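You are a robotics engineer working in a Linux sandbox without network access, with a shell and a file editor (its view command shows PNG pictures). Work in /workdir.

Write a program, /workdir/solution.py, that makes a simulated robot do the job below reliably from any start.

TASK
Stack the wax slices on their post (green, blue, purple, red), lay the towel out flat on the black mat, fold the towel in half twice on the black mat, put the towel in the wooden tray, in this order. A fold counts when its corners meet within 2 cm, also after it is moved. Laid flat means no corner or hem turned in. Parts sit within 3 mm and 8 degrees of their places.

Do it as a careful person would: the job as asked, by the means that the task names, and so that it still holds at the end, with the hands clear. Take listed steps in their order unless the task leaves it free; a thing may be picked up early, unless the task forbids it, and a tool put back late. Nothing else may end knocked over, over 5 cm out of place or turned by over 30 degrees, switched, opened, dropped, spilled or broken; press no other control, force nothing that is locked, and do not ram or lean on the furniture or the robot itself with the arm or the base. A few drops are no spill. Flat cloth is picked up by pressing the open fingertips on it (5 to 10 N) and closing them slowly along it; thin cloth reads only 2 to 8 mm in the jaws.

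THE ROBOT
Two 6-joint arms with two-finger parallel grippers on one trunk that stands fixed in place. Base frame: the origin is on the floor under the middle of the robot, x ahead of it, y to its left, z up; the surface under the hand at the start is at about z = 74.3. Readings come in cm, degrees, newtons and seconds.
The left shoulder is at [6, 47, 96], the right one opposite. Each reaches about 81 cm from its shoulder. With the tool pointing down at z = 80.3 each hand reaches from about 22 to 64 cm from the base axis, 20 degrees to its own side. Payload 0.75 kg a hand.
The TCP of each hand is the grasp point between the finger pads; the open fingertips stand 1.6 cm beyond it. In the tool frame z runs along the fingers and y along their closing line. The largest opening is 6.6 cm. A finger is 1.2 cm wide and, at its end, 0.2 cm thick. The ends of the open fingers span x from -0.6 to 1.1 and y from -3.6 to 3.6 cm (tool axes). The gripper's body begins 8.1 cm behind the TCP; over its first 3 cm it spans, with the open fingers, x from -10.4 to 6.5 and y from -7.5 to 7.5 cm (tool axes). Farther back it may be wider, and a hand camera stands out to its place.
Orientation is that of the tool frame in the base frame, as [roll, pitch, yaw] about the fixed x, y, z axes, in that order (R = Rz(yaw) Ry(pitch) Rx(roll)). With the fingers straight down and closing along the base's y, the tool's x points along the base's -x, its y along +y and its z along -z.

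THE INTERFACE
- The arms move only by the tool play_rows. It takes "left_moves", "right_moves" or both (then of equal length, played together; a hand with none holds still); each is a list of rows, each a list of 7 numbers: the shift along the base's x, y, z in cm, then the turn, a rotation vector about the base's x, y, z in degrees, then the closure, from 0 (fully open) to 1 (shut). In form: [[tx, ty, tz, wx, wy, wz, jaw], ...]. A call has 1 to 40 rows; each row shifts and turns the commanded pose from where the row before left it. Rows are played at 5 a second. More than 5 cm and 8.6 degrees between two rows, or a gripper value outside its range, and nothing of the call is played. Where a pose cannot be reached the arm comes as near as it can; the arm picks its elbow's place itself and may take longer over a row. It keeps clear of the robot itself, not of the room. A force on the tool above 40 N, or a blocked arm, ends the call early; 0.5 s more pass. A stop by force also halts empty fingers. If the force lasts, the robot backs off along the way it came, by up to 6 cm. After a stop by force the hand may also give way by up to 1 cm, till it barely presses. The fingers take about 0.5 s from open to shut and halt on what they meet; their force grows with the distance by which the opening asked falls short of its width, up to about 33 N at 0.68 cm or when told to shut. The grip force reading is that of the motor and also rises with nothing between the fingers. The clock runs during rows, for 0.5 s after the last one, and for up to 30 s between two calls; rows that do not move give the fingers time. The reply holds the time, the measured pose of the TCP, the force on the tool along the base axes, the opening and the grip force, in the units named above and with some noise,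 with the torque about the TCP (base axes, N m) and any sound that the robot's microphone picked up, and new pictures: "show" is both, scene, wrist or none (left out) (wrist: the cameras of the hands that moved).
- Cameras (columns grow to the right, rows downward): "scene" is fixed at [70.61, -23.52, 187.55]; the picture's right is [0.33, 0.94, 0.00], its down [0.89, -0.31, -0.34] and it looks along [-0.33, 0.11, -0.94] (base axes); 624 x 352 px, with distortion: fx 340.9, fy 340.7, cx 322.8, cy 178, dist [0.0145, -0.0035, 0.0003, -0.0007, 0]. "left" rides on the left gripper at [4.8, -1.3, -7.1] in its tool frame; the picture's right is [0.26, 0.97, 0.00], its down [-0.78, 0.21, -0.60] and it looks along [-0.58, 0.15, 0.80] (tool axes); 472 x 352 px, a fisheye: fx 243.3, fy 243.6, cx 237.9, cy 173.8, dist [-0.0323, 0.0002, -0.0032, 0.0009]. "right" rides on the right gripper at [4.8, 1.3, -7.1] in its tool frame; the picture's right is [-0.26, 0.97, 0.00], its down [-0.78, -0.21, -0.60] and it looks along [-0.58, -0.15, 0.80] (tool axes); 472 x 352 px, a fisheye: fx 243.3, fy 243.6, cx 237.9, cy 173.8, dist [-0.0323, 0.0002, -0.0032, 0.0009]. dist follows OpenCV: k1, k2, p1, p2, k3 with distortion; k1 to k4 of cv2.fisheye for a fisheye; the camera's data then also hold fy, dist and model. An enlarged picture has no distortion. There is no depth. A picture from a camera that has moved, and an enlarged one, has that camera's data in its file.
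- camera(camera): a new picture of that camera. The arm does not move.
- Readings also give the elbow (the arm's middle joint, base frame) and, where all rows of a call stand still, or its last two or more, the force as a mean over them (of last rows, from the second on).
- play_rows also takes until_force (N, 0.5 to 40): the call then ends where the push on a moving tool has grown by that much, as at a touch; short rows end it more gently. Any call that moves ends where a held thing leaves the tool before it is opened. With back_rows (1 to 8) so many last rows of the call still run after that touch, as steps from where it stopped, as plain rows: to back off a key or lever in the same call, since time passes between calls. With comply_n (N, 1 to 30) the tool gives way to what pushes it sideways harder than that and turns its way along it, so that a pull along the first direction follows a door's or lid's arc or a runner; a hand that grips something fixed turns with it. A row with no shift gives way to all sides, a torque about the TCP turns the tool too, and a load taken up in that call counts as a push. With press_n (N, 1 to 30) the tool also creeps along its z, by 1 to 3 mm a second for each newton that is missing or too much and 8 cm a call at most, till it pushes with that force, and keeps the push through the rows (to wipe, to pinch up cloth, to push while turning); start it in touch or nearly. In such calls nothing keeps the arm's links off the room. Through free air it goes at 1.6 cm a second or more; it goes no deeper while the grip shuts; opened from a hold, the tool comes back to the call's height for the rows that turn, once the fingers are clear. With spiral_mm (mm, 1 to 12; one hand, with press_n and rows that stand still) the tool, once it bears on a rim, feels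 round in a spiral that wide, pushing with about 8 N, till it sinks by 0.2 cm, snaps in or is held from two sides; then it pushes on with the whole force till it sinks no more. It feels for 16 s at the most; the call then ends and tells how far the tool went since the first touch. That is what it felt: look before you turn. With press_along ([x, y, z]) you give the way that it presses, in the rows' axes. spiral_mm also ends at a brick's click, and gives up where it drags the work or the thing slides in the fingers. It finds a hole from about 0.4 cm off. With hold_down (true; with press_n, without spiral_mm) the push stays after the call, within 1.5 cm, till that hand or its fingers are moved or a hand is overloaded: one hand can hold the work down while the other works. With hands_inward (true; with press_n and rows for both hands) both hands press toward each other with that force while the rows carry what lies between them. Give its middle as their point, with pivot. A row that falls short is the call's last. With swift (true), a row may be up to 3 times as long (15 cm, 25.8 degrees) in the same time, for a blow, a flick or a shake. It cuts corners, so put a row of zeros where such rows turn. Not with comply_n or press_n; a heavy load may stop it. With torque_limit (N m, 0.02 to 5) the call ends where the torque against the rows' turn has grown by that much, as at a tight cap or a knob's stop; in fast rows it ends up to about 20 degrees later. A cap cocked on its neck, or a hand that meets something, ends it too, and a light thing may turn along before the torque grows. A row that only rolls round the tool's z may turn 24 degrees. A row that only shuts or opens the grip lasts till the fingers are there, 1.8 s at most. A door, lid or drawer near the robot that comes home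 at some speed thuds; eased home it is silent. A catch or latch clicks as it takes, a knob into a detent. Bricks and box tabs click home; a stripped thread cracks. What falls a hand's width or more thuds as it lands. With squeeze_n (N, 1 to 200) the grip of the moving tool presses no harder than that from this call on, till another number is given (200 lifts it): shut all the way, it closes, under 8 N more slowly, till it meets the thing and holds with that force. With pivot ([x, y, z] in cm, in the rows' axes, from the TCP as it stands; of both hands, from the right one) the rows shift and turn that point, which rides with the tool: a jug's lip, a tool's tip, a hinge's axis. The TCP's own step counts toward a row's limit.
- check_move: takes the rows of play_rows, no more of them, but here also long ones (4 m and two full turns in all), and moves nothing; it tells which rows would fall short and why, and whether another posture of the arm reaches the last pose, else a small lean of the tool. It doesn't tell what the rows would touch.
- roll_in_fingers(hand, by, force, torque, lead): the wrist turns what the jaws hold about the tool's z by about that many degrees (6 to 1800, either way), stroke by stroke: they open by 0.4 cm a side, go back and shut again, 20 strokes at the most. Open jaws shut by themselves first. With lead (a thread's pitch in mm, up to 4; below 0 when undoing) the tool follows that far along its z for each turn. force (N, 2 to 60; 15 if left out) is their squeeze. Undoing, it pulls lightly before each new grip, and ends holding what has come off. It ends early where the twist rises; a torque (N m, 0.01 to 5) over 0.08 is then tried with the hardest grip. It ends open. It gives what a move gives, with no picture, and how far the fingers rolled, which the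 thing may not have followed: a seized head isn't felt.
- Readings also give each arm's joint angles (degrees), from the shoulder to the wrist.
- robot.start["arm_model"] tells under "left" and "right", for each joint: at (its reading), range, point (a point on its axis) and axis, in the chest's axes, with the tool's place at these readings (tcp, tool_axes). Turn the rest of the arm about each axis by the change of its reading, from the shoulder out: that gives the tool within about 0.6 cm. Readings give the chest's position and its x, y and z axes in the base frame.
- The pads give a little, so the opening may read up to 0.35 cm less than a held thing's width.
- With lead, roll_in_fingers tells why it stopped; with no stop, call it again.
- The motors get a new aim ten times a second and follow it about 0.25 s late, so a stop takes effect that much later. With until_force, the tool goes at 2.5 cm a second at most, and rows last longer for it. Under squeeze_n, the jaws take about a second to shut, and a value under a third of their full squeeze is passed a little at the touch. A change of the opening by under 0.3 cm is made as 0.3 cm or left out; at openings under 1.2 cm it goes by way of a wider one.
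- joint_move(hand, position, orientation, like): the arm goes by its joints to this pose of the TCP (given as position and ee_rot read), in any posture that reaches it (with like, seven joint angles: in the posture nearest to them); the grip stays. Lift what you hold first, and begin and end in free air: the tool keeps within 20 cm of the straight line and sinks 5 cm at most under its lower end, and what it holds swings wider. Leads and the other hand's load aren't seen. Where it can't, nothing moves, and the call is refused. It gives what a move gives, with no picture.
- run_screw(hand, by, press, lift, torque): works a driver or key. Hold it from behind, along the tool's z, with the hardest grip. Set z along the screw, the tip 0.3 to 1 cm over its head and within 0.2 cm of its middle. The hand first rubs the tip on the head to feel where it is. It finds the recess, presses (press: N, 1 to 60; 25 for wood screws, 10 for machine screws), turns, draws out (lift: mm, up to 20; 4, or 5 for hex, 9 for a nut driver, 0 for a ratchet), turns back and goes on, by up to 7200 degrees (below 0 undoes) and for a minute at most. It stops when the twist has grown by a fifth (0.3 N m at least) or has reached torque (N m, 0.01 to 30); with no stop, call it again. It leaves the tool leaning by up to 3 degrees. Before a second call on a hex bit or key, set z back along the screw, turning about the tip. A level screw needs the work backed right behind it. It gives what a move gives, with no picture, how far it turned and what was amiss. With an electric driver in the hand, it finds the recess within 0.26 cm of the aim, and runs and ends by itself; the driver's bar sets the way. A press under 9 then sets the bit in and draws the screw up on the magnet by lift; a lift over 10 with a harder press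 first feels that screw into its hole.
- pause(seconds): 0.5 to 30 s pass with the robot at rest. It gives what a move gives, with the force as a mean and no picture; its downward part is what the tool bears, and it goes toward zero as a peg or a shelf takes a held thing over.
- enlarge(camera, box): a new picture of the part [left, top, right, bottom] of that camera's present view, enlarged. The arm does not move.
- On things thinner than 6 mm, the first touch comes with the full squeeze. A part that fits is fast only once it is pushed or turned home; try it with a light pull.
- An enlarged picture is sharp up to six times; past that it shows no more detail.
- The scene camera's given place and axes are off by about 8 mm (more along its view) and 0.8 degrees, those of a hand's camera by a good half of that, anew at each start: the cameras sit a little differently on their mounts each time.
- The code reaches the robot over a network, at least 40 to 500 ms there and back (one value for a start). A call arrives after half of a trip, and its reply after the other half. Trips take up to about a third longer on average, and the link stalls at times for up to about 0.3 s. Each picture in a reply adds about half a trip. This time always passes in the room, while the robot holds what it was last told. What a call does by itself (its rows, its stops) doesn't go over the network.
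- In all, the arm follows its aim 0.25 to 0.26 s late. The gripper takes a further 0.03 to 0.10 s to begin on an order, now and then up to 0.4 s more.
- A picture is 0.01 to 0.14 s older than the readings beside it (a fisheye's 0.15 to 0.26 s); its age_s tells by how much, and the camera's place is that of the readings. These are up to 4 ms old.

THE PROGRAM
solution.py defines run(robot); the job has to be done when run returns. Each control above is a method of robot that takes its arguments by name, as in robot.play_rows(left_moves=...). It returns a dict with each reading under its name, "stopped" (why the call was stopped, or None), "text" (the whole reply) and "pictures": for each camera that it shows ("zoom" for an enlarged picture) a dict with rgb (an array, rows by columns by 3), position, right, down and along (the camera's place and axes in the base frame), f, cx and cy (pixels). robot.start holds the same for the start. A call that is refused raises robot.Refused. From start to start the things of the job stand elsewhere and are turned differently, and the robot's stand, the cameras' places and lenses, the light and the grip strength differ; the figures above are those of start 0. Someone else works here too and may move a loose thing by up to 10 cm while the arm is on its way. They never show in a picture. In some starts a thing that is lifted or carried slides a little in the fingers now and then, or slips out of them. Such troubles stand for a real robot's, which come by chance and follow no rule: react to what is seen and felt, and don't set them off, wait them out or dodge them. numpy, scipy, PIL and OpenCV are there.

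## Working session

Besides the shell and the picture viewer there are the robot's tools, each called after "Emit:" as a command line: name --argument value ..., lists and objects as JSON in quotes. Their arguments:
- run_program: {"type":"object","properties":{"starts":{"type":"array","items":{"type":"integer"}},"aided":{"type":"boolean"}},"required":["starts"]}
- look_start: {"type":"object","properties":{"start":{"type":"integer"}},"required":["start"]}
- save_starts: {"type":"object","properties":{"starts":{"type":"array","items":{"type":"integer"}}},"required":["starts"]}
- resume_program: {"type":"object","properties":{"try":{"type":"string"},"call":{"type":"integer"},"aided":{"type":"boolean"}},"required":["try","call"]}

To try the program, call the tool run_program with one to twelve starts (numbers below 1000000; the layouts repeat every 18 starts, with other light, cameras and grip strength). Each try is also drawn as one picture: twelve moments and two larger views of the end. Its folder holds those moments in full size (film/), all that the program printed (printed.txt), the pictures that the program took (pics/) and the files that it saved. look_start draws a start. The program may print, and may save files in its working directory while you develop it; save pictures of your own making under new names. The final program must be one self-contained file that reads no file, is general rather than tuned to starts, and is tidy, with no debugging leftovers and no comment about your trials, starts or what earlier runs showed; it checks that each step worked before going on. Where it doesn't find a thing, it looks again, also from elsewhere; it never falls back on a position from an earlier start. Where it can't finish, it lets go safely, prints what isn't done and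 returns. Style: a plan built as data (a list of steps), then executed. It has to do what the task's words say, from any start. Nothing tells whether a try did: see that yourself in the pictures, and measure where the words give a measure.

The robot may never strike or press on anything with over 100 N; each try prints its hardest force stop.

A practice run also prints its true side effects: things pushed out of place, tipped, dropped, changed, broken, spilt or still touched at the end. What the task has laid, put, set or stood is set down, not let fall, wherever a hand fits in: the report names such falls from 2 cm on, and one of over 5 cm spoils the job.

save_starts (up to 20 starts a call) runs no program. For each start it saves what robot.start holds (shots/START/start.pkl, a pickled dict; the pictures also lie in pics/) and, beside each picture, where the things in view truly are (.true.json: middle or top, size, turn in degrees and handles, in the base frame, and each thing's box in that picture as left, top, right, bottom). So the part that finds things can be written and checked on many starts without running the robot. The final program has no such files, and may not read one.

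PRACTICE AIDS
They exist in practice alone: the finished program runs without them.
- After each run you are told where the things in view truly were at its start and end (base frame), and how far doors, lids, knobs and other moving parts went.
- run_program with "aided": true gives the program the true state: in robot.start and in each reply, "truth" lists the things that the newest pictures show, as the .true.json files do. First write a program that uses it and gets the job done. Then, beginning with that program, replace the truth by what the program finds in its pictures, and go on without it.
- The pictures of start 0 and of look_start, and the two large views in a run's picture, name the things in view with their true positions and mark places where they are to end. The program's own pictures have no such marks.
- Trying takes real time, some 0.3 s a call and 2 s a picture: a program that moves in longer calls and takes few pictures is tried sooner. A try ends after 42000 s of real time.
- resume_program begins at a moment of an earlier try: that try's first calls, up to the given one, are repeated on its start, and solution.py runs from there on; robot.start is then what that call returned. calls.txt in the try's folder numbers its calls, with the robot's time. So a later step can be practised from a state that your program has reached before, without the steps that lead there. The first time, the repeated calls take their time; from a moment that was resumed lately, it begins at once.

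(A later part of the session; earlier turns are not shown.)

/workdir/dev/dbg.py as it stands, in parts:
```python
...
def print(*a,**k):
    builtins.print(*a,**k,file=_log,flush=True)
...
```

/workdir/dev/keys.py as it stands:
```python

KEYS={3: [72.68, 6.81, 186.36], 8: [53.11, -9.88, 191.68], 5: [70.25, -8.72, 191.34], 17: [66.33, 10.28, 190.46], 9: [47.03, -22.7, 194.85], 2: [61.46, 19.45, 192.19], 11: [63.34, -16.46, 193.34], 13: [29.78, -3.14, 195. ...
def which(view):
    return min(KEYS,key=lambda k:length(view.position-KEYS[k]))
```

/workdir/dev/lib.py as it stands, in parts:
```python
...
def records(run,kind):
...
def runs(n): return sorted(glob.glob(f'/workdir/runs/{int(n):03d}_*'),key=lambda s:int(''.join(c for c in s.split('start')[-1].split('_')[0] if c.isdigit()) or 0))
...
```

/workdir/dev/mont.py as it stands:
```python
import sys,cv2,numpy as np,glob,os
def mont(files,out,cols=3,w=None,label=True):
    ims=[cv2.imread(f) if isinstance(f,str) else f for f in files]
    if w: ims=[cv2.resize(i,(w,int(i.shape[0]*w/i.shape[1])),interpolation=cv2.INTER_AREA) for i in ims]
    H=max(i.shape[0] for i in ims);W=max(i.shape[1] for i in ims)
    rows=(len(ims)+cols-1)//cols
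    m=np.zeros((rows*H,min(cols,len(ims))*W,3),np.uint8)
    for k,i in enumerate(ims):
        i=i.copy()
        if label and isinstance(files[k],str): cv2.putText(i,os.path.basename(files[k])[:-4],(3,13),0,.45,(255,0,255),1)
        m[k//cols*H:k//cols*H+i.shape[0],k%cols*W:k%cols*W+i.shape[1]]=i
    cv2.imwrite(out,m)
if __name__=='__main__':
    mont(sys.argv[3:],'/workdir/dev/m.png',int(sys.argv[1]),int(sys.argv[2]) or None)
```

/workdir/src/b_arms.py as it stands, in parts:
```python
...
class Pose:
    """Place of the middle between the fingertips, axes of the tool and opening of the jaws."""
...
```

```bash
cd /workdir; cat dev/dbg.py dev/build.sh dev/e8.py; sed -n 100,140p runs/011_start0/log.txt | cut -c1-420
```

```text
import time, builtins, pickle
np.set_printoptions(precision=2, suppress=True, linewidth=200)
_log=open('log.txt','w'); _t0=time.time(); _rec=open('rec.pkl','wb'); _n=[0]; TRUTH={}
def print(*a,**k):
    builtins.print(*a,**k,file=_log,flush=True)
class Spy:
    def __init__(s,robot): s._r=robot; s.start=robot.start; s.Refused=robot.Refused; s.calls=0; s.note(robot.start)
    def note(s,r):
        rings=[o for o in r.get('truth') or [] if 'slice' in o['name']]
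        if rings: TRUTH['rings']=rings
        for o in r.get('truth') or []: TRUTH[o['name']]=o
    def __getattr__(s,name):
        def call(**k):
            r=getattr(s._r,name)(**k); s.calls+=1; s.note(r); return r
        return call
_play=Rig.play
def play(self,commands,**o):
    before={a.name:(a.command.__dict__,a.reading.__dict__) for a in commands}
    s=_play(self,commands,**o); r=self.reply
    extra=[l for l in r['text'].split('\n') if not l.startswith(('left_','right_','chest','time_s','left joints','right joints','stops so far'))]
    for a,p in commands.items():
        print(f"  #{self.robot.calls} t={r['time_s']} rt={time.time()-_t0:.0f} {a.name[0]} n={len(p)} at {a.pose.place} f={a.pose.facing:.0f} l={math.degrees(math.acos(min(1,-a.pose.axes[2,2]))):.0f} err {a.reading.change_from(p[-1])} F {a.force} op {a.reading.opening} gf {r[a.name+'_gripper_force']}",o or '',extra or '')
        pickle.dump(dict(kind='move',arm=a.name,before=before[a.name],cmds=[q.__dict__ for q in p],read=a.reading.__dict__,opts=o,stopped=s,force=a.force,q=r[a.name+'_joint angles']),_rec)
    save_state(self)
    return s
_st=open('state.pkl','wb')
def save_state(rig):
    if not _st.tell():
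        s=dict(rig.robot.start); s['pictures']={k:dict(p,rgb=np.zeros(np.shape(p['rgb']),np.uint8)) for k,p in s['pictures'].items()}; pickle.dump(s,_st)
    m=getattr(rig,'mat',None)
    pickle.dump(dict(call=rig.robot.calls,scene_error=rig.scene_error,mat=m and (m.middle,m.yaw),extra=getattr(rig,'extra',None),
        arms={a.name:dict(joint_errors=a.joint_errors,camera_error=a.camera_error,command=a.command.__dict__) for a in rig.arms}),_st); _st.flush()
Rig.play=play
_look=Rig.look
def look(self,arm=None,at=None):
    v=_look(self,arm,at); _n[0]+=1
    d=dict(v.__dict__); d['rgb']=cv2.imencode('.png',v.rgb[...,::-1])[1]
    t=TRUTH.get('towel',{})
    print(f"  #{self.robot.calls} view {_n[0]}",arm.name if arm else 'scene',t.get('own_corners',''),t.get('lies_open',''),t.get('top_z',''))
    import inspect
    pickle.dump(dict(kind='view',n=_n[0],arm=arm and arm.name,view=d,pose=arm and arm.pose.__dict__,truth=copy.deepcopy(TRUTH),by=[f.function for f in inspect.stack(0)[1:4]]),_rec); _rec.flush()
    return v
Rig.look=look
#!/bin/bash
cd /workdir; cat src/*.py dev/dbg.py dev/keys.py "$@" > solution.py; python3 -m py_compile solution.py; date
PRESS2=4
def stacks():
    c=np.array(TRUTH['towel']['own_corners']); return c
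def inspect(rig,spots):
    for swing,lean,d in ((0,0,24),(-28,30,30),(28,30,30)):
        rig.follow({a:[a.viewing(at_height(p,75.3),d,swing,lean)]*3 for a,p in spots.items()},step=4.5)
        for a,p in spots.items(): rig.look(a,at=[at_height(p[:2]+[i,j],z) for i in (-6,6) for j in (-6,6) for z in (74.3,77)])
def nudge(rig,moves,depth,layers=2):
    poses={a:a.reaching(at_height(p,MAT_TOP+TOUCH+0.45*layers),0,most=40) for a,(p,d) in moves.items()}
    hover(rig,poses,4)
    rig.follow({a:[p.but(shift=1.2*UP)]*2 for a,p in poses.items()},step=2)
    for a in poses: a.take_up_lag()
    rig.follow({a:[p.but(shift=-depth*UP)]*2 for a,p in poses.items()},step=1)
    s={a:a.pose.place for a in poses}
    for k in range(2):
        rig.follow({a:[a.aim.but(shift=at_height(s[a][:2]+moves[a][1]-a.pose.place[:2],0))] for a in poses},step=0.6)
    for a in poses: print('NUDGE',a.name,depth,'want',moves[a][1],'went',a.pose.place-s[a],'z',s[a][2])
    rig.follow({a:[a.pose.but(opening=0,shift=z*UP) for z in (0.3,2,8)] for a in poses},step=2)
VARIANTS=[ # tilt bite opening depth slide pre regrip
 (6,3.8,5,1.0,1.0,0,0),(6,5.2,6.4,1.0,1.0,0,0),(12,4.5,5.8,1.5,1.3,0,0),(28,4.5,6.3,.6,1.3,0,0),(40,4.0,6.4,.6,1.4,0,0),
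 (43,1.5,3.5,.6,1.2,3.5,0),(6,2.6,3.8,1.0,1.2,0,0),(32,3.3,5,.6,1.3,0,1),(0,5.5,4.5,1.8,0,0,0)]
def trial(rig,arm,v,top,bottom):
    tilt,bite,op,depth,slide,pre,regrip=VARIANTS[v]
    i=rig.arms.index(arm); c=stacks()
    way=unit((c[bottom[1-i]]-c[bottom[i]])[:2]); side=heading(bearing(way)+arm.side*90)
    spot=c[bottom[i],:2]+6.3*side
    pinch=Pinch(rig,arm,spot,way,0,Style(bite,op,tilt,0.0 if tilt else .5))
    if pinch.pose is None: print('TRIAL',v,arm.name,'nopose'); return
    other=rig.arms[1-i]
    hover(rig,{arm:pinch.pose}); pinch.correct(rig.look(arm)); c0=stacks()
    rig.follow({arm:[pinch.pose.but(shift=1.8*UP)]*2},step=2.5); arm.take_up_lag()
    p=pinch.pose.but(shift=-depth*UP); rig.go(arm,p,step=1.2)
    cs=heading(tilt); al=at_height(pinch.along,0)
    def closing(p):
        ws=list(np.arange(p.opening-.55,1.25,-.55))+[0,0,0]
        return [p.but(opening=w,shift=(p.opening-w)/2*(cs[0]*slide*al-cs[1]*UP)) for w in ws]
    path=[p.but(shift=pre*al)]; path+=closing(path[-1])
    rig.go(arm,*path,step=.9,squeeze_n=30)
    if regrip:
        q=path[-1].but(opening=3,shift=1.5*(cs[0]*al+cs[1]*UP)); rig.go(arm,q,q,*closing(q),step=1.6)
    hold=arm.pose; arm.take_up_lag()
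    rig.go(arm,arm.aim.but(shift=5*UP),step=1.5); arm.take_up_lag(); op1=arm.reading.opening
    rig.look(arm); c1=stacks(); c2=c1
    ok=c1[bottom[i],2]>c0[bottom[i],2]+1.0 and op1>.3
    back=0
    if ok:
        back=3.5
        rig.go(arm,arm.aim.but(shift=-back*al),step=1.5); rig.look(arm); c2=stacks()
    op2=arm.reading.opening
    set_down(rig,{arm:release_pose(rig,arm,at_height(hold.place-(back+.8)*al,MAT_TOP+1.3),pinch.pose.facing,pinch.along)})
    rig.look(arm); c3=stacks()
    B=np.array([way,side]).T
    off=lambda c,j:(c[top[j]]-c[bottom[j]])[:2]@B
    print('TRIAL',v,arm.name[0],int(ok),'op',op1,op2,'bite %.1f'%((hold.place[:2]-pinch.spot)@way),'z %.1f'%hold.place[2],'lift',(c1-c0)[[top[i],bottom[i]],2],'here',off(c0,i),off(c3,i)-off(c0,i),'far',off(c3,1-i)-off(c0,1-i),'moved %.1f'%((c3-c0)[bottom[1-i],:2]@way))
def run(robot):
    global CORNER
    robot=Spy(robot); rig=Rig(robot); n=which(rig.lenses['scene'])
    k=[0,1,2,3,5,6,7,8,10,11,14,16].index(n)
    CORNER=(ONE_LAYER,Style(3.2,4.6,25.0,0.0))[k%2]
    calibrate(rig); print('mat',CORNER.tilt)
    rig.obstacles['post']=np.array([at_height(TRUTH['stepped ring post']['centre'],z) for z in (76,78,80,82,83.5)])
    try: towel=lay_flat(rig)
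    except Failure as f: builtins.print(f); return
    c=stacks(); order=np.argsort(c[:,0]); bottom=sorted(order[:2],key=lambda j:-c[j,1]); top=sorted(order[2:],key=lambda j:-c[j,1])
    print('STEP first_fold')
    for _ in range(3):
        if first_fold(rig,towel): break
        let_go(rig); towel=look_at_mat(rig)
    else: return
    for r in range(3):
        park(rig); c=stacks(); rig.look(at=[at_height(c[j,:2]+[a,b],75) for j in bottom for a in (-3,16) for b in (-3,3)]); c=stacks()
        print('OFFSETS',r,*[c[t]-c[b] for t,b in zip(top,bottom)],'bottom',*c[bottom,:2])
        if r<2: inspect(rig,{a:c[b] for a,b in zip(rig.arms,bottom)})
        if r==2: break
        moves={}
        for a,t,b in zip(rig.arms,top,bottom):
            want=(c[b]-c[t])[:2]
            if r==0 and length(want)<1.2: want=want+1.6*heading(70*k+a.side*60)
            moves[a]=(c[t,:2]+3.5*heading(-a.side*45),want)
        nudge(rig,moves,(0,.5,1.1)[k%3])
    print('STEP lab')
    for j in range(9):
        c=stacks()
        if max(length((c[t]-c[b])[:2]) for t,b in zip(top,bottom))>4: break
        trial(rig,rig.arms[1-j%2],(k*4+j)%9,top,bottom)
    park(rig); look_at_mat(rig)
  #60 t=120.6 rt=680 r n=16 at [ 58.74 -24.86  83.05] f=38 l=1 err [ 1.02 -1.21  0.18 -0.5  -0.3  -2.01] F [2.2 0.9 2. ] op 3.78 gf 0.0  
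  #61 view 19 left [[30.5, 11.1, 74.8], [57.8, 10.7, 75.1], [57.6, -25.0, 75.0], [30.3, -24.5, 75.0]] 1.0 75.2
CORRECT left [58.13 11.71] [58.31 11.15]
  #62 view 20 right [[30.5, 11.1, 74.8], [57.8, 10.7, 75.1], [57.6, -25.0, 75.0], [30.3, -24.5, 75.0]] 1.0 75.2
CORRECT right [ 58.47 -24.57] [ 58.24 -24.3 ]
  #63 t=122.8 rt=686 l n=4 at [56.97 10.61 75.96] f=-38 l=17 err [-0.6   0.41 -0.69  0.41  0.54  0.12] F [-11.1   7.2   2.4] op 3.78 gf 0.2  
  #63 t=122.8 rt=686 r n=4 at [ 57.39 -23.35  76.58] f=40 l=0 err [-0.07  0.03 -0.08 -0.08 -0.34 -0.11] F [1.6 0.2 2.3] op 3.78 gf 0.1  
  #64 t=124.0 rt=693 l n=2 at [57.73 10.04 75.02] f=-38 l=18 err [ 0.16 -0.18  0.77 -0.2  -0.15 -0.27] F [-14.7   9.7   9.8] op 3.78 gf 0.0  
  #64 t=124.0 rt=693 r n=2 at [ 57.37 -23.34  74.68] f=41 l=0 err [-0.09  0.04  0.42 -0.01 -0.18  0.24] F [-10.   -3.9   7.9] op 3.74 gf 0.0  
HOLD [-1.75 -2.6 ]
HOLD [-2.1   2.41]
  #65 t=126.1 rt=718 l n=7 at [57.47  9.22 75.05] f=-39 l=19 err [ 0.61 -0.09  0.81 -0.47 -0.78 -0.35] F [ 1.8 -0.4  7.4] op 0.22 gf 33.8 {'press_n': 5, 'press_along': [0, 0, -1], 'squeeze_n': 30} 
  #65 t=126.1 rt=718 r n=7 at [ 56.83 -22.35  74.69] f=41 l=0 err [ 0.13  0.17  0.44  0.42 -0.34  0.9 ] F [8.3 2.8 7. ] op 0.29 gf 33.0 {'press_n': 5, 'press_along': [0, 0, -1], 'squeeze_n': 30} 
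  #66 t=127.5 rt=730 l n=3 at [56.48  9.29 76.87] f=-39 l=17 err [-0.39 -0.04 -1.89  0.84  1.11 -0.56] F [ 3.1 -1.6 -4.2] op 0.22 gf 32.9  
  #66 t=127.5 rt=730 r n=3 at [ 55.76 -22.6   76.91] f=41 l=2 err [-0.95 -0.06 -1.79 -0.56  1.98  0.88] F [ 1.2  0.8 -4.5] op 0.26 gf 32.9  
  #67 t=131.6 rt=766 l n=17 at [36.14  9.65 80.05] f=-126 l=17 err [ 0.71 -0.08  1.59 -1.33  2.82 -0.42] F [ 5.1 -6.1 -3.2] op 0.22 gf 32.8  
  #67 t=131.6 rt=766 r n=17 at [ 37.46 -21.34  81.03] f=-239 l=32 err [1.05 0.16 2.26 1.99 0.79 0.97] F [1.7 0.5 0.2] op 0.26 gf 33.2  
  #68 view 21 left [[30.6, 11.2, 74.8], [36.0, 9.3, 80.5], [36.1, -22.0, 81.5], [30.6, -24.6, 75.0]] 0.57 81.6
TARGET [30.32 11.94] [30.5  11.36]
  #69 view 22 right [[30.6, 11.2, 74.8], [36.0, 9.4, 80.5], [36.1, -22.0, 81.5], [30.6, -24.6, 75.0]] 0.57 81.6
TARGET [ 30.51 -24.11] [ 31.62 -23.78]
  #70 t=133.3 rt=781 l n=6 at [35.29  9.43 79.52] f=-129 l=18 err [ 3.    0.14  3.63 -0.59  5.42  8.56] F [ 3.9 -4.6 -2.5] op 0.22 gf 33.4  ["right hand out of reach, approached as far as the arm can: row 1 (row 1: the arm can't take that pose from this posture; short by 0.5 cm and 1.0 degrees)"]
  #70 t=133.3 rt=781 r n=6 at [ 37.17 -21.24  80.7 ] f=-238 l=33 err [  2.4   -1.33   3.96  -2.68   5.54 -10.06] F [0.3 0.  1.2] op 0.26 gf 33.2  ["right hand out of reach, approached as far as the arm can: row 1 (row 1: the arm can't take that pose from this posture; short by 0.5 cm and 1.0 degrees)"]
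  #71 t=136.4 rt=798 l n=12 at [31.37 10.05 82.13] f=-139 l=21 err [ 0.23 -0.02 -4.17  0.24  0.   -0.03] F [ 2.8 -3.3 -4. ] op 6.59 gf 0.0  ["right hand out of reach, approached as far as the arm can: row 10 (row 10: the arm can't take that pose from this posture; short by 0.4 cm and 1.0 degrees)"]
  #71 t=136.4 rt=798 r n=12 at [ 31.83 -22.25  81.54] f=-227 l=34 err [ 1.14 -0.13 -4.4  -0.82 -2.53  0.03] F [ 2.6  2.7 -3.1] op 6.56 gf 0.0  ["right hand out of reach, approached as far as the arm can: row 10 (row 10: the arm can't take that pose from this posture; short by 0.4 cm and 1.0 degrees)"]
  #72 t=137.9 rt=802 l n=25 at [31.32 10.31 85.31] f=-139 l=20 err [   1.53  -50.17  -14.69   19.9   -30.28 -164.19] F [-0.6  0.5 -4.5] op 6.59 gf 0.1  ["right hand out of reach, approached as far as the arm can: row 1 (row 1: the arm can't take that pose from this posture; short by 3.1 cm and 4.0 degrees)"]
  #72 t=137.9 rt=802 r n=25 at [ 31.82 -22.1   82.14] f=-227 l=34 err [  4.87  17.5  -18.2  -13.12 -41.85 113.  ] F [ 1.2  2.4 -2.4] op 6.56 gf 0.1  ["right hand out of reach, approached as far as the arm can: row 1 (row 1: the arm can't take that pose from this posture; short by 3.1 cm and 4.0 degrees)"]
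  #73 view 23 scene [[30.6, 11.2, 74.8], [33.9, 10.7, 75.2], [33.8, -24.8, 75.1], [30.6, -24.6, 75.0]] 0.58 76.6
OFFSETS 0 [ 3.3 -0.5  0.4] [ 3.2 -0.2  0.1] bottom [30.6 11.2] [ 30.6 -24.6]
  #74 t=139.3 rt=806 l n=15 at [31.38 10.42 85.97] f=-134 l=19 err [  0.36  -1.62  -4.12  -2.74 -24.46 -75.39] F [-0.9  2.1 -2.5] op 6.59 gf 0.1  ["right hand out of reach, approached as far as the arm can: row 1 (row 1: the arm can't take that pose from this posture; short by 0.6 cm and 7.0 degrees)"]
  #74 t=139.3 rt=806 r n=15 at [ 31.84 -22.2   82.2 ] f=-228 l=34 err [  2.71   2.32  -8.15  -2.1  -39.94  84.75] F [ 2.4  1.2 -1.4] op 6.56 gf 0.0  ["right hand out of reach, approached as far as the arm can: row 1 (row 1: the arm can't take that pose from this posture; short by 0.6 cm and 7.0 degrees)"]
  #75 view 24 left [[30.6, 11.2, 74.8], [33.9, 10.7, 75.2], [33.8, -24.8, 75.1], [30.6, -24.6, 75.0]] 0.58 76.6
  #76 view 25 right [[30.6, 11.2, 74.8], [33.9, 10.7, 75.2], [33.8, -24.8, 75.1], [30.6, -24.6, 75.0]] 0.58 76.6
  #77 t=141.1 rt=812 l n=18 at [31.21 10.78 86.4 ] f=-130 l=18 err [  0.06 -12.37  -6.24  22.98 -24.94 -40.64] F [ 0.2 -3.9 -3.3] op 6.59 gf 0.2  ["right hand out of reach, approached as far as the arm can: row 1 (row 1: the arm can't take that pose from this posture; short by 1.0 cm and 6.0 degrees)"]
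  #77 t=141.1 rt=812 r n=18 at [ 31.79 -22.34  82.33] f=-230 l=34 err [ 13.77   5.94  -9.48 -40.04 -21.4  101.96] F [ 2.4  1.7 -1.1] op 6.56 gf 0.1  ["right hand out of reach, approached as far as the arm can: row 1 (row 1: the arm can't take that pose from this posture; short by 1.0 cm and 6.0 degrees)"]
  #78 view 26 left [[30.6, 11.2, 74.8], [33.9, 10.7, 75.2], [33.8, -24.8, 75.1], [30.6, -24.6, 75.0]] 0.58 76.6
  #79 view 27 right [[30.6, 11.2, 74.8], [33.9, 10.7, 75.2], [33.8, -24.8, 75.1], [30.6, -24.6, 75.0]] 0.58 76.6
  #80 t=142.8 rt=817 l n=16 at [30.92 11.26 87.01] f=-122 l=18 err [ 10.85  -6.93  -4.73  28.52 -13.21 -88.62] F [ 4.3 -5.1 -2.1] op 6.59 gf 0.1  ["right hand out of reach, approached as far as the arm can: row 1 (row 1: the arm can't take that pose from this posture; short by 1.0 cm and 5.0 degrees)"]
  #80 t=142.8 rt=817 r n=16 at [ 31.74 -22.39  82.47] f=-231 l=34 err [  4.96  11.55 -10.55 -27.87 -38.26  44.65] F [ 2.7  1.6 -1.5] op 6.56 gf 0.2  ["right hand out of reach, approached as far as the arm can: row 1 (row 1: the arm can't take that pose from this posture; short by 1.0 cm and 5.0 degrees)"]
  #81 view 28 left [[30.6, 11.2, 74.8], [33.9, 10.7, 75.2], [33.8, -24.8, 75.1], [30.6, -24.6, 75.0]] 0.58 76.6
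  #82 view 29 right [[30.6, 11.2, 74.8], [33.9, 10.7, 75.2], [33.8, -24.8, 75.1], [30.6, -24.6, 75.0]] 0.58 76.6
```

```bash
cd /workdir; cat dev/lib.py dev/sum.py dev/show.py dev/f1.py dev/lays.py dev/mock.py dev/mkresume.py; python3 - <<'E'
import pickle
s=pickle.load(open('shots/0/start.pkl','rb'))
import pprint; pprint.pprint(s['arm_model'])
E
```

```text
import glob,pickle,sys,os
for _f in sorted(glob.glob('/workdir/src/*.py')): exec(compile(open(_f).read(),_f,'exec'))
from mont import mont
np.set_printoptions(precision=2,suppress=True,linewidth=170)
def records(run,kind):
    out=[]
    with open(run+'/rec.pkl','rb') as f:
        while True:
            try: r=pickle.load(f)
            except Exception: break
            if r['kind']!=kind: continue
            if kind=='view':
                v=View.__new__(View); v.__dict__=r['view']; v.rgb=np.ascontiguousarray(cv2.imdecode(v.rgb,1)[...,::-1]); r['view']=v
                if r['pose']: r['pose']=Pose(**r['pose'])
            out.append(r)
    return out
def runs(n): return sorted(glob.glob(f'/workdir/runs/{int(n):03d}_*'),key=lambda s:int(''.join(c for c in s.split('start')[-1].split('_')[0] if c.isdigit()) or 0))
def tag(img,text):
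    img=np.ascontiguousarray(img[...,::-1]); cv2.putText(img,text,(3,20),0,.7,(255,0,255),2); return img
from lib import *
import re
for r in runs(sys.argv[1]):
    if len(sys.argv)>2 and r.split('start')[-1] not in sys.argv[2].split(','): continue
    L=open(r+'/log.txt').read().split('\n'); out=[]; pend={}
    for l in L:
        m=re.match(r'  #(\d+) t=\S+ rt=\d+ (\w) .* op (\S+) gf (\S+)',l)
        if m:
            if m[2] in pend: out.append(f"{pend.pop(m[2])}>{m[3]}")
            if 'press_n' in l: pend[m[2]]=f"#{m[1]}{m[2]}:{m[3]}/{float(m[4]):.0f}"
            if 'left the tool' in l and 'press_n' not in l and f'({dict(l="left",r="right")[m[2]]} hand' in l: out.append(f'LOST#{m[1]}{m[2]}')
            if 'out of reach' in l: out.append(f'REACH#{m[1]}')
        elif l.startswith('TAUT'): out.append(f'T{float(l.split()[1]):.0f}')
        elif l.startswith(('STEP','mat')): out.append('| '+l)
    print(r.split('start')[-1],*out)
from lib import *
# show.py batch starts(all|a,b) views(a,b|a-b|fn:name[:index]) cols width
R=runs(sys.argv[1])
if sys.argv[2]!='all': R=[r for r in R if r.split('start')[-1] in sys.argv[2].split(',')]
F=[]
for r in R:
    V=records(r,'view');S=[]
    for t in sys.argv[3].split(','):
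        if t.startswith('fn:'):
            p=t.split(':');W=[v for v in V if p[1] in v['by'] or p[1]==(v['arm'] or 'scene')]
            S+=W if len(p)<3 else W[int(p[2]):][:1]
        elif '-' in t[1:]: a,b=map(int,t.split('-'));S+=[v for v in V if a<=v['n']<=b]
        elif int(t)<0: S+=V[int(t):][:1]
        else: S+=[v for v in V if v['n']==int(t)]
    w=int(sys.argv[5])
    for v in S:
        im=v['view'].rgb;s=min(w/im.shape[1],(w*float(sys.argv[6]) if len(sys.argv)>6 else 1e9)/im.shape[0])
        F.append(tag(cv2.resize(im,None,fx=s,fy=s,interpolation=cv2.INTER_AREA),f"{r.split('start')[-1]}:{v['n']}"))
mont(F,'/workdir/dev/m.png',int(sys.argv[4]))
from lib import *
for r in runs(sys.argv[1]):
    V=[v for v in records(r,'view') if 'look_at_mat' in v['by']]
    for v in V:
        t=v['truth']['towel']; c=np.array(t['own_corners']); o=towel_in(v['view'],(15,-45),(85,35),CLOTH_TOP)
        if t['lies_open']>.9: 
            e=[min((k.place-p[:2] for k in o.corners),key=length) for p in c[np.argsort(c[:,0]//45*100+c[:,1])]]
            print(r.split('start')[-1],v['n'],'flat',t['lies_open'],t['top_z'],o.box.size,round(o.area),np.array([k.neatness for k in o.corners]),np.round(e,1).tolist())
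        if v['by'][1]=='run':
            a,b=sorted([(0,1),(3,2)],key=lambda p:c[p[0],1]); d=lambda p:(c[p[0]]-c[p[1]])*np.sign(c[p[0],2]-c[p[1],2]+.01)
            print(r.split('start')[-1],v['n'],'   fold',d(a),d(b),o.box.size,t['top_z'], c.tolist() if o.box.size[0]<20 else '')
from lib import *
F=[]
for r in runs(sys.argv[1]):
    V=[v for v in records(r,'view') if v['by'][:2]==['look_at_mat','lay_flat']][int(sys.argv[2]):]
    for v in V:
        m=np.array(v['truth']['black mat']['top']); t=TopView(v['view'],m-26,m+26,CLOTH_TOP,0.26)
        F.append(tag(t.rgb[::-1,::-1],f"{r.split('start')[-1]}:{v['n']} {v['truth']['towel']['lies_open']}"))
mont(F,'/workdir/dev/m.png',9)
# kinematic dry run of solution.py: checks code paths, row limits and reach
import sys,os,pickle,json,numpy as np,cv2
os.makedirs('/tmp/mock',exist_ok=True); os.chdir('/tmp/mock'); sys.path.insert(0,'/workdir')
import solution as S
from scipy.spatial.transform import Rotation as R
class Robot:
    class Refused(Exception): pass
    def __init__(s,n):
        s.start=pickle.load(open(f'/workdir/shots/{n}/start.pkl','rb')); s.T=json.load(open(f'/workdir/shots/{n}/pics/000_scene.true.json'))['things']
        s.start['truth']=s.T; s.r=dict(s.start); s.mat=S.Rectangle([o for o in s.T if o['name']=='black mat'][0]['top'],(44,45),0); s.state=0; s.n=n; s.told=set()
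        s.arms={a:S.Arm(a,s.start) for a in ('left','right')}
    def towel(s):
        n=s.mat.middle[0]-22;y=np.clip(-10,s.mat.middle[1]-2.2,s.mat.middle[1]+2.2); Q=lambda x,dy,a,b:S.Rectangle((n+x,y+dy),(a,b),0).corners
        return [S.Rectangle(s.mat.middle+[10,38],(19,19),5).corners,[[n+10,y-12],[n+16,y-10],[n+22,y+15],[n+9,y-5]],[[n+28,y-20],[n+28,y+20],[n+7,y+5]],Q(16,0,28,35.5),Q(9,0,14,35.5),Q(9,-8,14,35.5),Q(9,0,14,18)][min(s.state,6)]
    def play_rows(s,**k):
        s.r['stopped']=None
        for i in range(40):
            for a,row in [(a,k[a+'_moves'][i]) for a in ('left','right') if len(k.get(a+'_moves',[]))>i]:
                assert np.linalg.norm(row[:3])<=5*(3 if k.get('swift') else 1) and np.linalg.norm(row[3:6])<=8.6*(3 if k.get('swift') else 1),row
                if k.get('until_force') and np.linalg.norm(np.subtract(s.r['left_position'],s.r['right_position']))>33: s.r['stopped']='touch'; break
                s.r[a+'_position']=np.add(s.r[a+'_position'],row[:3]); s.r[a+'_ee_rot']=(R.from_rotvec(row[3:6],degrees=True)*R.from_euler('xyz',s.r[a+'_ee_rot'],degrees=True)).as_euler('xyz',degrees=True)
                o=max(6.6*(1-row[6]),.4)
                if o==.4<s.r[a+'_opening'] and (a=='right' or s.state==0): s.state+=1
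                if o>.4==s.r[a+'_opening'] and s.state==5: s.state+=1
                s.r[a+'_opening']=o; A=s.arms[a]; A.update(s.r); p=A.reading
                if (A.spare_reach(p)<0 or abs(S.wrap(p.facing-A.outward(p.place)))>168) and (s.state,a) not in s.told: s.told.add((s.state,a)); print('REACH',s.n,s.state,a,p.place,round(p.facing),round(A.spare_reach(p),1))
        s.r['time_s']=round(s.r['time_s']+.8+.2*len(k.get('left_moves') or k['right_moves']),1)
        return dict(s.r)
    def camera(s,camera,box=None):
        p=dict(s.start['pictures'][camera])
        if camera!='scene':
            A=s.arms[camera]; v=A.camera_at(S.View(p),A.reading); p.update(position=v.position,right=v.axes[:,0],down=v.axes[:,1],along=v.axes[:,2])
        if box:
            h,w=p['rgb'].shape[:2]; z=min(w/(box[2]-box[0]),h/(box[3]-box[1])); p.update(f=p['f']*z,fy=p['f']*z,cx=w/2+z*(p['cx']-(box[0]+box[2])/2),cy=h/2+z*(p['cy']-(box[1]+box[3])/2))
        v=S.View(p); im=np.full_like(p['rgb'],150); t=[o for o in s.T if 'tray' in o['name']][0]
        for P,c,z in ((s.mat.corners,(50,50,50),74.3),(S.Rectangle(t['top'],(25,21),t['yaw']+90).corners,(180,140,88),76.4),(s.towel(),(200,160,55),74.7)):
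            cv2.fillPoly(im,[np.int32(v.project([S.at_height(q,z) for q in P])*16)],c,cv2.LINE_AA,4)
        c=np.array([S.at_height(q,74.6) for q in s.towel()]); c=c[[0,0,3,3]] if s.state>3 else c
        p['rgb']=im; return dict(pictures={'zoom' if box else camera:p},truth=[dict(name='towel',own_corners=c.round(1).tolist())])
    enlarge=camera
for n in map(int,sys.argv[1:]):
    r=Robot(n)
    def cal(rig): rig.mat=r.mat; rig.follow({a:[S.rest_pose(a)] for a in rig.arms})
    S.calibrate=cal; S.run(r); print(n,'done',r.state,r.r['time_s'])
# mkresume.py RUN CALL -> dev/resume.py
from lib import *
import re,base64,zlib
run,call=sys.argv[1],int(sys.argv[2]); run='/workdir/runs/'+run
if os.path.exists(run+'/state.pkl'):
    with open(run+'/state.pkl','rb') as f:
        start=pickle.load(f); state=None
        while True:
            try: s=pickle.load(f)
            except Exception: break
            if s['call']<=call: state=s
else:
    start=pickle.load(open(f"/workdir/shots/{run.split('start')[-1]}/start.pkl",'rb'))
    for p in start['pictures'].values(): p['rgb']=np.zeros_like(p['rgb'])
    log=open(run+'/log.txt').read(); M=records(run,'move'); calls=[int(c) for c in re.findall(r'#(\d+) t=',log)]
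    num=lambda s:np.array([float(x) for x in re.findall(r'-?\d+\.\d*',s)])
    ce=[np.median(num(b).reshape(-1,3),0) for b in re.findall(r'camera errors (\[\[.*?\]\])',log,re.S)]
    m=num(re.search(r'^mat .*',log,re.M)[0])
    state=dict(scene_error=m[5:11],mat=(m[2:4],m[4]),arms={})
    for i,a in enumerate(('left','right')):
        r=[r for r,c in zip(M,calls) if c<=call and r['arm']==a][-1]
        state['arms'][a]=dict(joint_errors=m[11+6*i:17+6*i],camera_error=ce[i],command=r['cmds'][-1])
def plain(o):
    if isinstance(o,np.ndarray): return ('nd',o.shape) if o.size>5000 else ('na',o.tolist())
    if isinstance(o,dict): return {k:plain(v) for k,v in o.items()}
    if isinstance(o,(list,tuple)): return [plain(v) for v in o]
    return o.item() if isinstance(o,np.generic) else o
start.pop('truth',None)
open('/workdir/dev/resume.py','w').write(f'''
_START={plain(start)!r}
_STATE={plain(state)!r}
def _un(o):
    if isinstance(o,tuple): return np.zeros(o[1],np.uint8) if o[0]=='nd' else np.array(o[1])
    if isinstance(o,dict): return {{k:_un(v) for k,v in o.items()}}
    return [_un(v) for v in o] if isinstance(o,list) else o
def resumed(robot):
    now=robot.start; robot=Spy(robot); robot.start=_un(_START); robot.calls={call}; rig=Rig(robot); s=_un(_STATE)
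    rig.scene_error=s['scene_error']
    for a in rig.arms:
        a.__dict__.update(s['arms'][a.name]); a.command=Pose(**a.command); a.update(now)
    rig.mat=Rectangle(s['mat'][0],MAT_SIZE,s['mat'][1]); rig.extra=s.get('extra')
    return rig
''')
{'left': {'at': [15.92, -0.04, 0.0, 92.97, -0.03, 88.28, 15.77],
          'axis': [[0.0, 0.0, -1.0],
                   [0.2744, 0.9616, 0.0],
                   [0.0, 0.0, 0.0],
                   [0.2744, 0.9616, 0.0],
                   [-0.9604, 0.274, 0.0511],
                   [0.2744, 0.9616, 0.0005],
                   [0.0202, -0.0063, 0.9998]],
          'point': [[6.0, 47.0, -4.8],
                    [6.0, 47.0, 0.0],
                    [6.0, 47.0, 0.0],
                    [11.7, 45.37, 30.0],
                    [30.91, 39.89, 28.98],
                    [40.52, 37.15, 28.47],
                    [40.3, 37.22, 18.0]],
          'range': [[-175.0, 175.0],
                    [-104.0, 70.0],
                    [0.0, 0.0],
                    [2.0, 178.0],
                    [-175.0, 175.0],
                    [-105.0, 126.0],
                    [-175.0, 175.0]],
          'slides': [False, False, False, False, False, False, False],
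          'tcp': [40.12, 37.28, 8.5],
          'tool_axes': [[-0.9998, 0.0018, 0.0194],
                        [0.002, 1.0, 0.0062],
                        [-0.0194, 0.0063, -0.9998]]},
 'right': {'at': [58.46, 48.31, 0.0, 33.87, 0.1, 99.29, 57.91],
           'axis': [[0.0, 0.0, 1.0],
                    [-0.8523, 0.523, 0.0],
                    [0.0, 0.0, 0.0],
                    [-0.8523, 0.523, 0.0],
                    [0.5182, 0.8444, 0.1362],
                    [-0.8524, 0.5228, 0.0018],
                    [-0.0149, -0.0208, -0.9997]],
           'point': [[6.0, -47.0, -4.81],
                     [6.0, -47.0, 0.0],
                     [6.0, -47.0, 0.0],
                     [19.79, -24.53, 15.51],
                     [30.15, -7.64, 18.23],
                     [35.33, 0.8, 19.59],
                     [35.18, 0.58, 9.12]],
           'range': [[-175.0, 175.0],
                     [-104.0, 70.0],
                     [0.0, 0.0],
                     [2.0, 178.0],
                     [-175.0, 175.0],
                     [-105.0, 126.0],
                     [-175.0, 175.0]],
           'slides': [False, False, False, False, False, False, False],
           'tcp': [35.04, 0.38, -0.37],
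           'tool_axes': [[-0.9999, -0.0091, 0.0143],
                         [-0.0094, 0.9997, -0.0207],
                         [-0.0141, -0.0208, -0.9997]]}}
```

```bash
cd /workdir/dev; python3 - <<'E'
from lib import *
import re
for r in runs(11):
    M=records(r,'move'); log=open(r+'/log.txt').read(); calls=[int(c) for c in re.findall(r'#(\d+) t=',log)]
    lines=[l for l in log.split('\n') if re.match(r'  #\d+ t=',l)]
    k=0
    for m,c,l in zip(M,calls,lines):
        if m['arm']+' hand out of reach' in l:
            p=Pose(**m['read'])
            print(r.split('start')[-1],c,m['arm'],np.array(m['q']),p.place,round(p.facing),re.search(r'\(row \d+: (.*?)\)',l)[1]); k+=1
            if k>2: break
E
```

```text
0 70 right [ 40.2  12.7   0.  134.4 -67.5   6.5  -9.1] [ 37.79 -23.51  80.26] -246 the arm can't take that pose from this posture; short by 0.5 cm and 1.0 degrees
0 71 right [  42.4    4.9    0.   144.8 -138.3    4.6   53.5] [ 33.24 -24.12  81.52] -234 the arm can't take that pose from this posture; short by 0.4 cm and 1.0 degrees
0 72 right [  42.7    3.8    0.   144.9 -117.3    3.4   33.2] [ 32.84 -24.18  81.82] -234 the arm can't take that pose from this posture; short by 3.1 cm and 4.0 degrees
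1 97 right [  34.8   22.7    0.   119.4   55.4   21.6 -175.5] [ 38.89 -16.48  79.08] -199 joint 6 at its end (1 is at the shoulder
1 98 left [  47.7   26.     0.   118.3   33.5    5.1 -132.3] [37.3  11.5  77.64] -148 the arm can't take that pose from this posture; short by 0.7 cm and 1.0 degrees
1 98 right [  34.8   22.7    0.   119.5   53.9   21.7 -175.2] [ 38.77 -16.66  78.95] -198 the arm can't take that pose from this posture; short by 0.7 cm and 1.0 degrees
2 84 right [  35.1   15.9    0.   130.7   79.2    4.7 -176. ] [ 39.59 -21.61  80.03] -227 joint 6 at its end (1 is at the shoulder
2 85 right [  35.4   16.     0.   131.    77.8    4.6 -175.1] [ 39.29 -21.66  79.8 ] -226 joint 6 at its end (1 is at the shoulder
3 71 right [ 43.6  -7.3   0.  152.5 -17.2  -1.  -79. ] [ 29.17 -25.18  84.37] -219 the arm can't take that pose from this posture; short by 2.0 cm and 0.0 degrees
3 72 left [  58.4    5.6    0.   121.1 -175.5  -18.6   85. ] [29.53  8.36 89.61] -149 joint 4 at its end (1 is at the shoulder
3 74 left [  58.2    5.5    0.   121.1 -175.3  -19.4   85.1] [29.43  8.61 89.51] -149 joint 4 at its end (1 is at the shoulder
5 84 right [  32.8   17.1    0.   129.8   75.5   10.6 -172.7] [ 39.13 -21.43  79.45] -229 joint 6 at its end (1 is at the shoulder
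5 85 right [  32.8   17.2    0.   130.    77.9   10.6 -172.6] [ 39.1  -21.43  79.36] -232 joint 6 at its end (1 is at the shoulder
6 82 right [  34.7   16.9    0.   129.    61.    16.3 -174.7] [ 36.47 -19.77  79.31] -208 joint 6 at its end (1 is at the shoulder
6 83 right [  34.6   17.     0.   129.    60.3   16.7 -174.6] [ 36.3  -19.88  79.22] -207 joint 6 at its end (1 is at the shoulder
7 82 right [ 39.9  10.    0.  138.1   6.3   1.7 -90.8] [ 35.09 -22.93  80.39] -236 the arm can't take that pose from this posture; short by 1.0 cm and 2.0 degrees
7 83 right [ 40.   10.1   0.  138.3  13.    1.5 -97.8] [ 34.94 -22.92  80.26] -236 the arm can't take that pose from this posture; short by 2.0 cm and 4.0 degrees
8 108 right [ 17.6  66.2   0.   16.4  21.4 102.6  -6.5] [ 58.22 -22.47  86.47] 27 the arm is stretched; short by 0.3 cm and 0.0 degrees
8 118 left [  48.8   18.8    0.   128.2   64.1    5.2 -158.7] [32.96 13.95 78.8 ] -144 the arm can't take that pose from this posture; short by 0.9 cm and 2.0 degrees
8 118 right [ 51.1  18.1   0.  129.4 -22.3   1.3 -64.4] [ 32.95 -14.44  78.9 ] -223 the arm can't take that pose from this posture; short by 0.9 cm and 2.0 degrees
11 82 right [  32.    34.4    0.   102.4   49.1   31.8 -175.1] [ 43.7  -13.54  77.03] -194 joint 6 at its end (1 is at the shoulder
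11 83 left [  38.6   29.5    0.   114.2   69.8   12.8 -174.4] [41.6  13.19 77.08] -146 joint 6 at its end (1 is at the shoulder
11 83 right [  32.2   34.3    0.   102.5   48.8   31.6 -175.2] [ 43.57 -13.46  77.01] -193 joint 6 at its end (1 is at the shoulder
14 84 right [ 52.8  16.6   0.  131.  -88.4   6.2   7. ] [ 33.27 -15.36  79.53] -227 the arm can't take that pose from this posture; short by 0.8 cm and 1.0 degrees
16 103 right [  32.9    8.6    0.   140.7   68.8    8.7 -175.7] [ 34.45 -25.34  80.01] -218 joint 6 at its end (1 is at the shoulder
16 104 right [  32.8    8.7    0.   140.9   68.3    8.7 -175.3] [ 34.29 -25.42  79.87] -218 joint 6 at its end (1 is at the shoulder
```

```bash
cd /workdir/dev; python3 - <<'E'
from lib import *
import re
rows=[]
for r in runs(11):
    L=open(r+'/log.txt').read().split('\n'); buf=[]
    for l in L:
        if l.startswith('STEP lab'): buf=[]
        if l.startswith('TRIAL'):
            v=int(l.split()[1])
            if v in (3,4,7):
                st=[re.search(r'stopped in row (\d+).*?at (\d+) N',b).groups() for b in buf if 'passed its limit' in b]
                i=[k for k,b in enumerate(buf) if 'squeeze_n' in b]
                if not i: continue
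                td=re.search(r'at (\[.*?\]) f=\S+ l=(\d+) err (\[.*?\]) F (\[.*?\])',buf[i[0]-1]).groups()
                rows.append((v,r.split('start')[-1],l[6:150],st,td[0],td[1],td[3]))
            buf=[]
        else: buf.append(l)
for r in sorted(rows): print(*r[1:])
E
```

```text
0 3 l 1 op 0.67 0.67 bite 4.9 z 74.9 lift [5.6 3. ] here [0.67 1.06] [-0.34 -0.68] far [-0.09  0.21] moved -3.8 [] [33.91  5.71 76.09] 28 [-10.1  12.8  16.7]
11 3 l 1 op 0.81 0.81 bite 4.6 z 75.0 lift [3.6 3.1] here [0.86 0.51] [-0.27 -0.68] far [0.01 0.1 ] moved -3.2 [] [44.3   8.11 76.15] 28 [-11.4   8.6  10. ]
14 3 r 1 op 0.7 0.7 bite 4.0 z 74.8 lift [7.5 3.3] here [1.36 1.24] [-0.53 -0.68] far [-0.49  0.12] moved -3.8 [('13', '42')] [ 32.37 -24.52  76.08] 29 [-3.9 -0.1 13.4]
16 3 r 1 op 0.7 0.7 bite 1.3 z 75.7 lift [4.6 3.6] here [-0.78  3.03] [ 0.09 -0.2 ] far [-0.2   0.01] moved -4.3 [('6', '44')] [ 36.26 -33.87  76.17] 28 [-5.1 -7.6 25.8]
2 3 r 0 op 0.62 0.62 bite 4.0 z 74.8 lift [4.  0.4] here [1.09 0.52] [-0.2 -0.2] far [0. 0.] moved 0.0 [] [ 39.46 -22.85  76.09] 29 [-13.5 -10.   23.2]
3 3 r 1 op 0.57 0.57 bite 1.9 z 75.3 lift [4.7 5.2] here [2.51 2.19] [-0.4 -0.4] far [0.1 0.3] moved -4.5 [('7', '45')] [ 35.16 -26.57  76.04] 28 [-10.4 -11.4  26.8]
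5 3 l 1 op 0.74 0.74 bite 5.2 z 75.0 lift [4.5 1.3] here [1.4  0.19] [-0.81 -1.59] far [ 0.9  -0.01] moved -3.1 [] [39.03 -2.57 76.26] 30 [-9.7 14.1 14.4]
7 3 r 1 op 0.43 0.43 bite 2.0 z 75.2 lift [5.3 4.3] here [-0.16  1.7 ] [-0.7  -0.12] far [-1.01  0.17] moved -3.3 [('7', '40')] [ 36.96 -33.79  75.92] 28 [-2.2 -3.2 14.8]
0 4 r 1 op 0.42 0.42 bite 1.6 z 75.9 lift [5.5 3.9] here [-0.49  0.61] [ 0.1 -0.1] far [-0.5  -0.19] moved -3.7 [('5', '40')] [ 35.12 -23.14  76.67] 40 [-12.5 -15.2  27.4]
1 4 r 0 op 0.42 0.42 bite 3.0 z 74.9 lift [3.8 0. ] here [0.22 1.71] [ 0.04 -0.8 ] far [-0.1 -0. ] moved 0.0 [('13', '46')] [ 38.65 -19.73  76.73] 40 [-10.9 -11.4  21.4]
11 4 r 1 op 0.41 0.41 bite 0.8 z 74.8 lift [5.4 4.6] here [-0.52  1.9 ] [-0.5  0.1] far [-0.6   0.19] moved -4.3 [('10', '48')] [ 46.28 -21.08  76.48] 40 [-11.6  -6.6  14. ]
14 4 r 1 op 0.42 0.42 bite 1.4 z 76.0 lift [6.1 6. ] here [0.17 1.99] [-0.13 -0.29] far [-0.12 -0.19] moved -3.6 [('2', '48'), ('5', '52')] [ 31.92 -18.51  76.81] 41 [-0.5 -2.5  3.7]
16 4 l 0 op 0.66 0.66 bite 4.5 z 75.2 lift [4.1 0. ] here [2.99 0.21] [-0.53 -1.92] far [-0.2  -0.01] moved -0.2 [] [36.83 -8.52 77.02] 46 [-6.3 11.2 16.6]
3 4 l 0 op 0.0 0.0 bite -8.5 z 86.9 lift [0. 0.] here [3.35 1.59] [0. 0.] far [0. 0.] moved 0.0 [] [30.61 11.21 87.53] 13 [-4.4  5.   0.6]
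5 4 r 0 op 0.41 0.41 bite 4.6 z 74.7 lift [1.3 0. ] here [-1.08  1.78] [0.04 0.5 ] far [0. 0.] moved 0.0 [] [ 39.38 -31.65  77.47] 41 [-7.9 -3.  31.5]
7 4 l 1 op 0.65 0.68 bite 5.0 z 75.2 lift [4.8 1.5] here [1.21 2.14] [ 0.17 -0.51] far [0.1  0.09] moved -4.3 [] [35.79 -5.32 77.04] 42 [-5.9 12.  17.6]
0 7 l 1 op 0.42 0.42 bite 6.3 z 75.0 lift [5.9 2.7] here [1.8  0.29] [-0.1 -0.3] far [-0.  -0.1] moved -0.9 [] [34.77  5.91 75.99] 32 [-10.8  14.6  18.2]
1 7 l 1 op 0.37 0.37 bite 2.2 z 75.7 lift [6.  2.4] here [-2.19  2.5 ] [1.22 0.19] far [-0.77  0.37] moved -2.5 [('6', '52'), ('4', '42')] [37.4  11.82 76.16] 33 [-12.   16.5  24.9]
14 7 l 1 op 0.46 0.46 bite 5.7 z 74.9 lift [2.5 1.3] here [-0.69  1.77] [ 1.75 -0.91] far [0.1  0.01] moved -1.7 [] [33.53  6.55 76.06] 33 [-7.3 11.6 18.5]
2 7 r 0 op 0.55 0.55 bite 1.8 z 75.0 lift [5.2 1. ] here [0.7  0.04] [-1.04 -0.97] far [-1.1   0.03] moved -0.9 [('10', '48'), ('5', '44')] [ 41.06 -27.49  75.66] 32 [-10.3  -6.6  14.1]
3 7 r 0 op 0.28 0.28 bite 4.5 z 75.4 lift [5.7 0. ] here [1.43 2.44] [-0.22  0.59] far [-0.1 -0. ] moved 0.0 [('2', '45')] [ 35.78 -35.2   76.28] 33 [-8.7 -0.9 28.7]
5 7 r 1 op 0.44 0.44 bite 2.0 z 75.5 lift [5.4 5.4] here [0.5 0.5] [-0.1 -0.2] far [-0.5 -0.3] moved -2.8 [('6', '43'), ('4', '40')] [ 39.2  -24.53  76.  ] 32 [-13.6 -11.1  25.3]
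7 7 l 0 op 0.73 0.73 bite 6.7 z 75.0 lift [4.8 0.8] here [0.2  2.19] [ 0.84 -3.45] far [0. 0.] moved 0.0 [] [33.03  3.01 76.06] 33 [-5.1  7.6 11.8]
```

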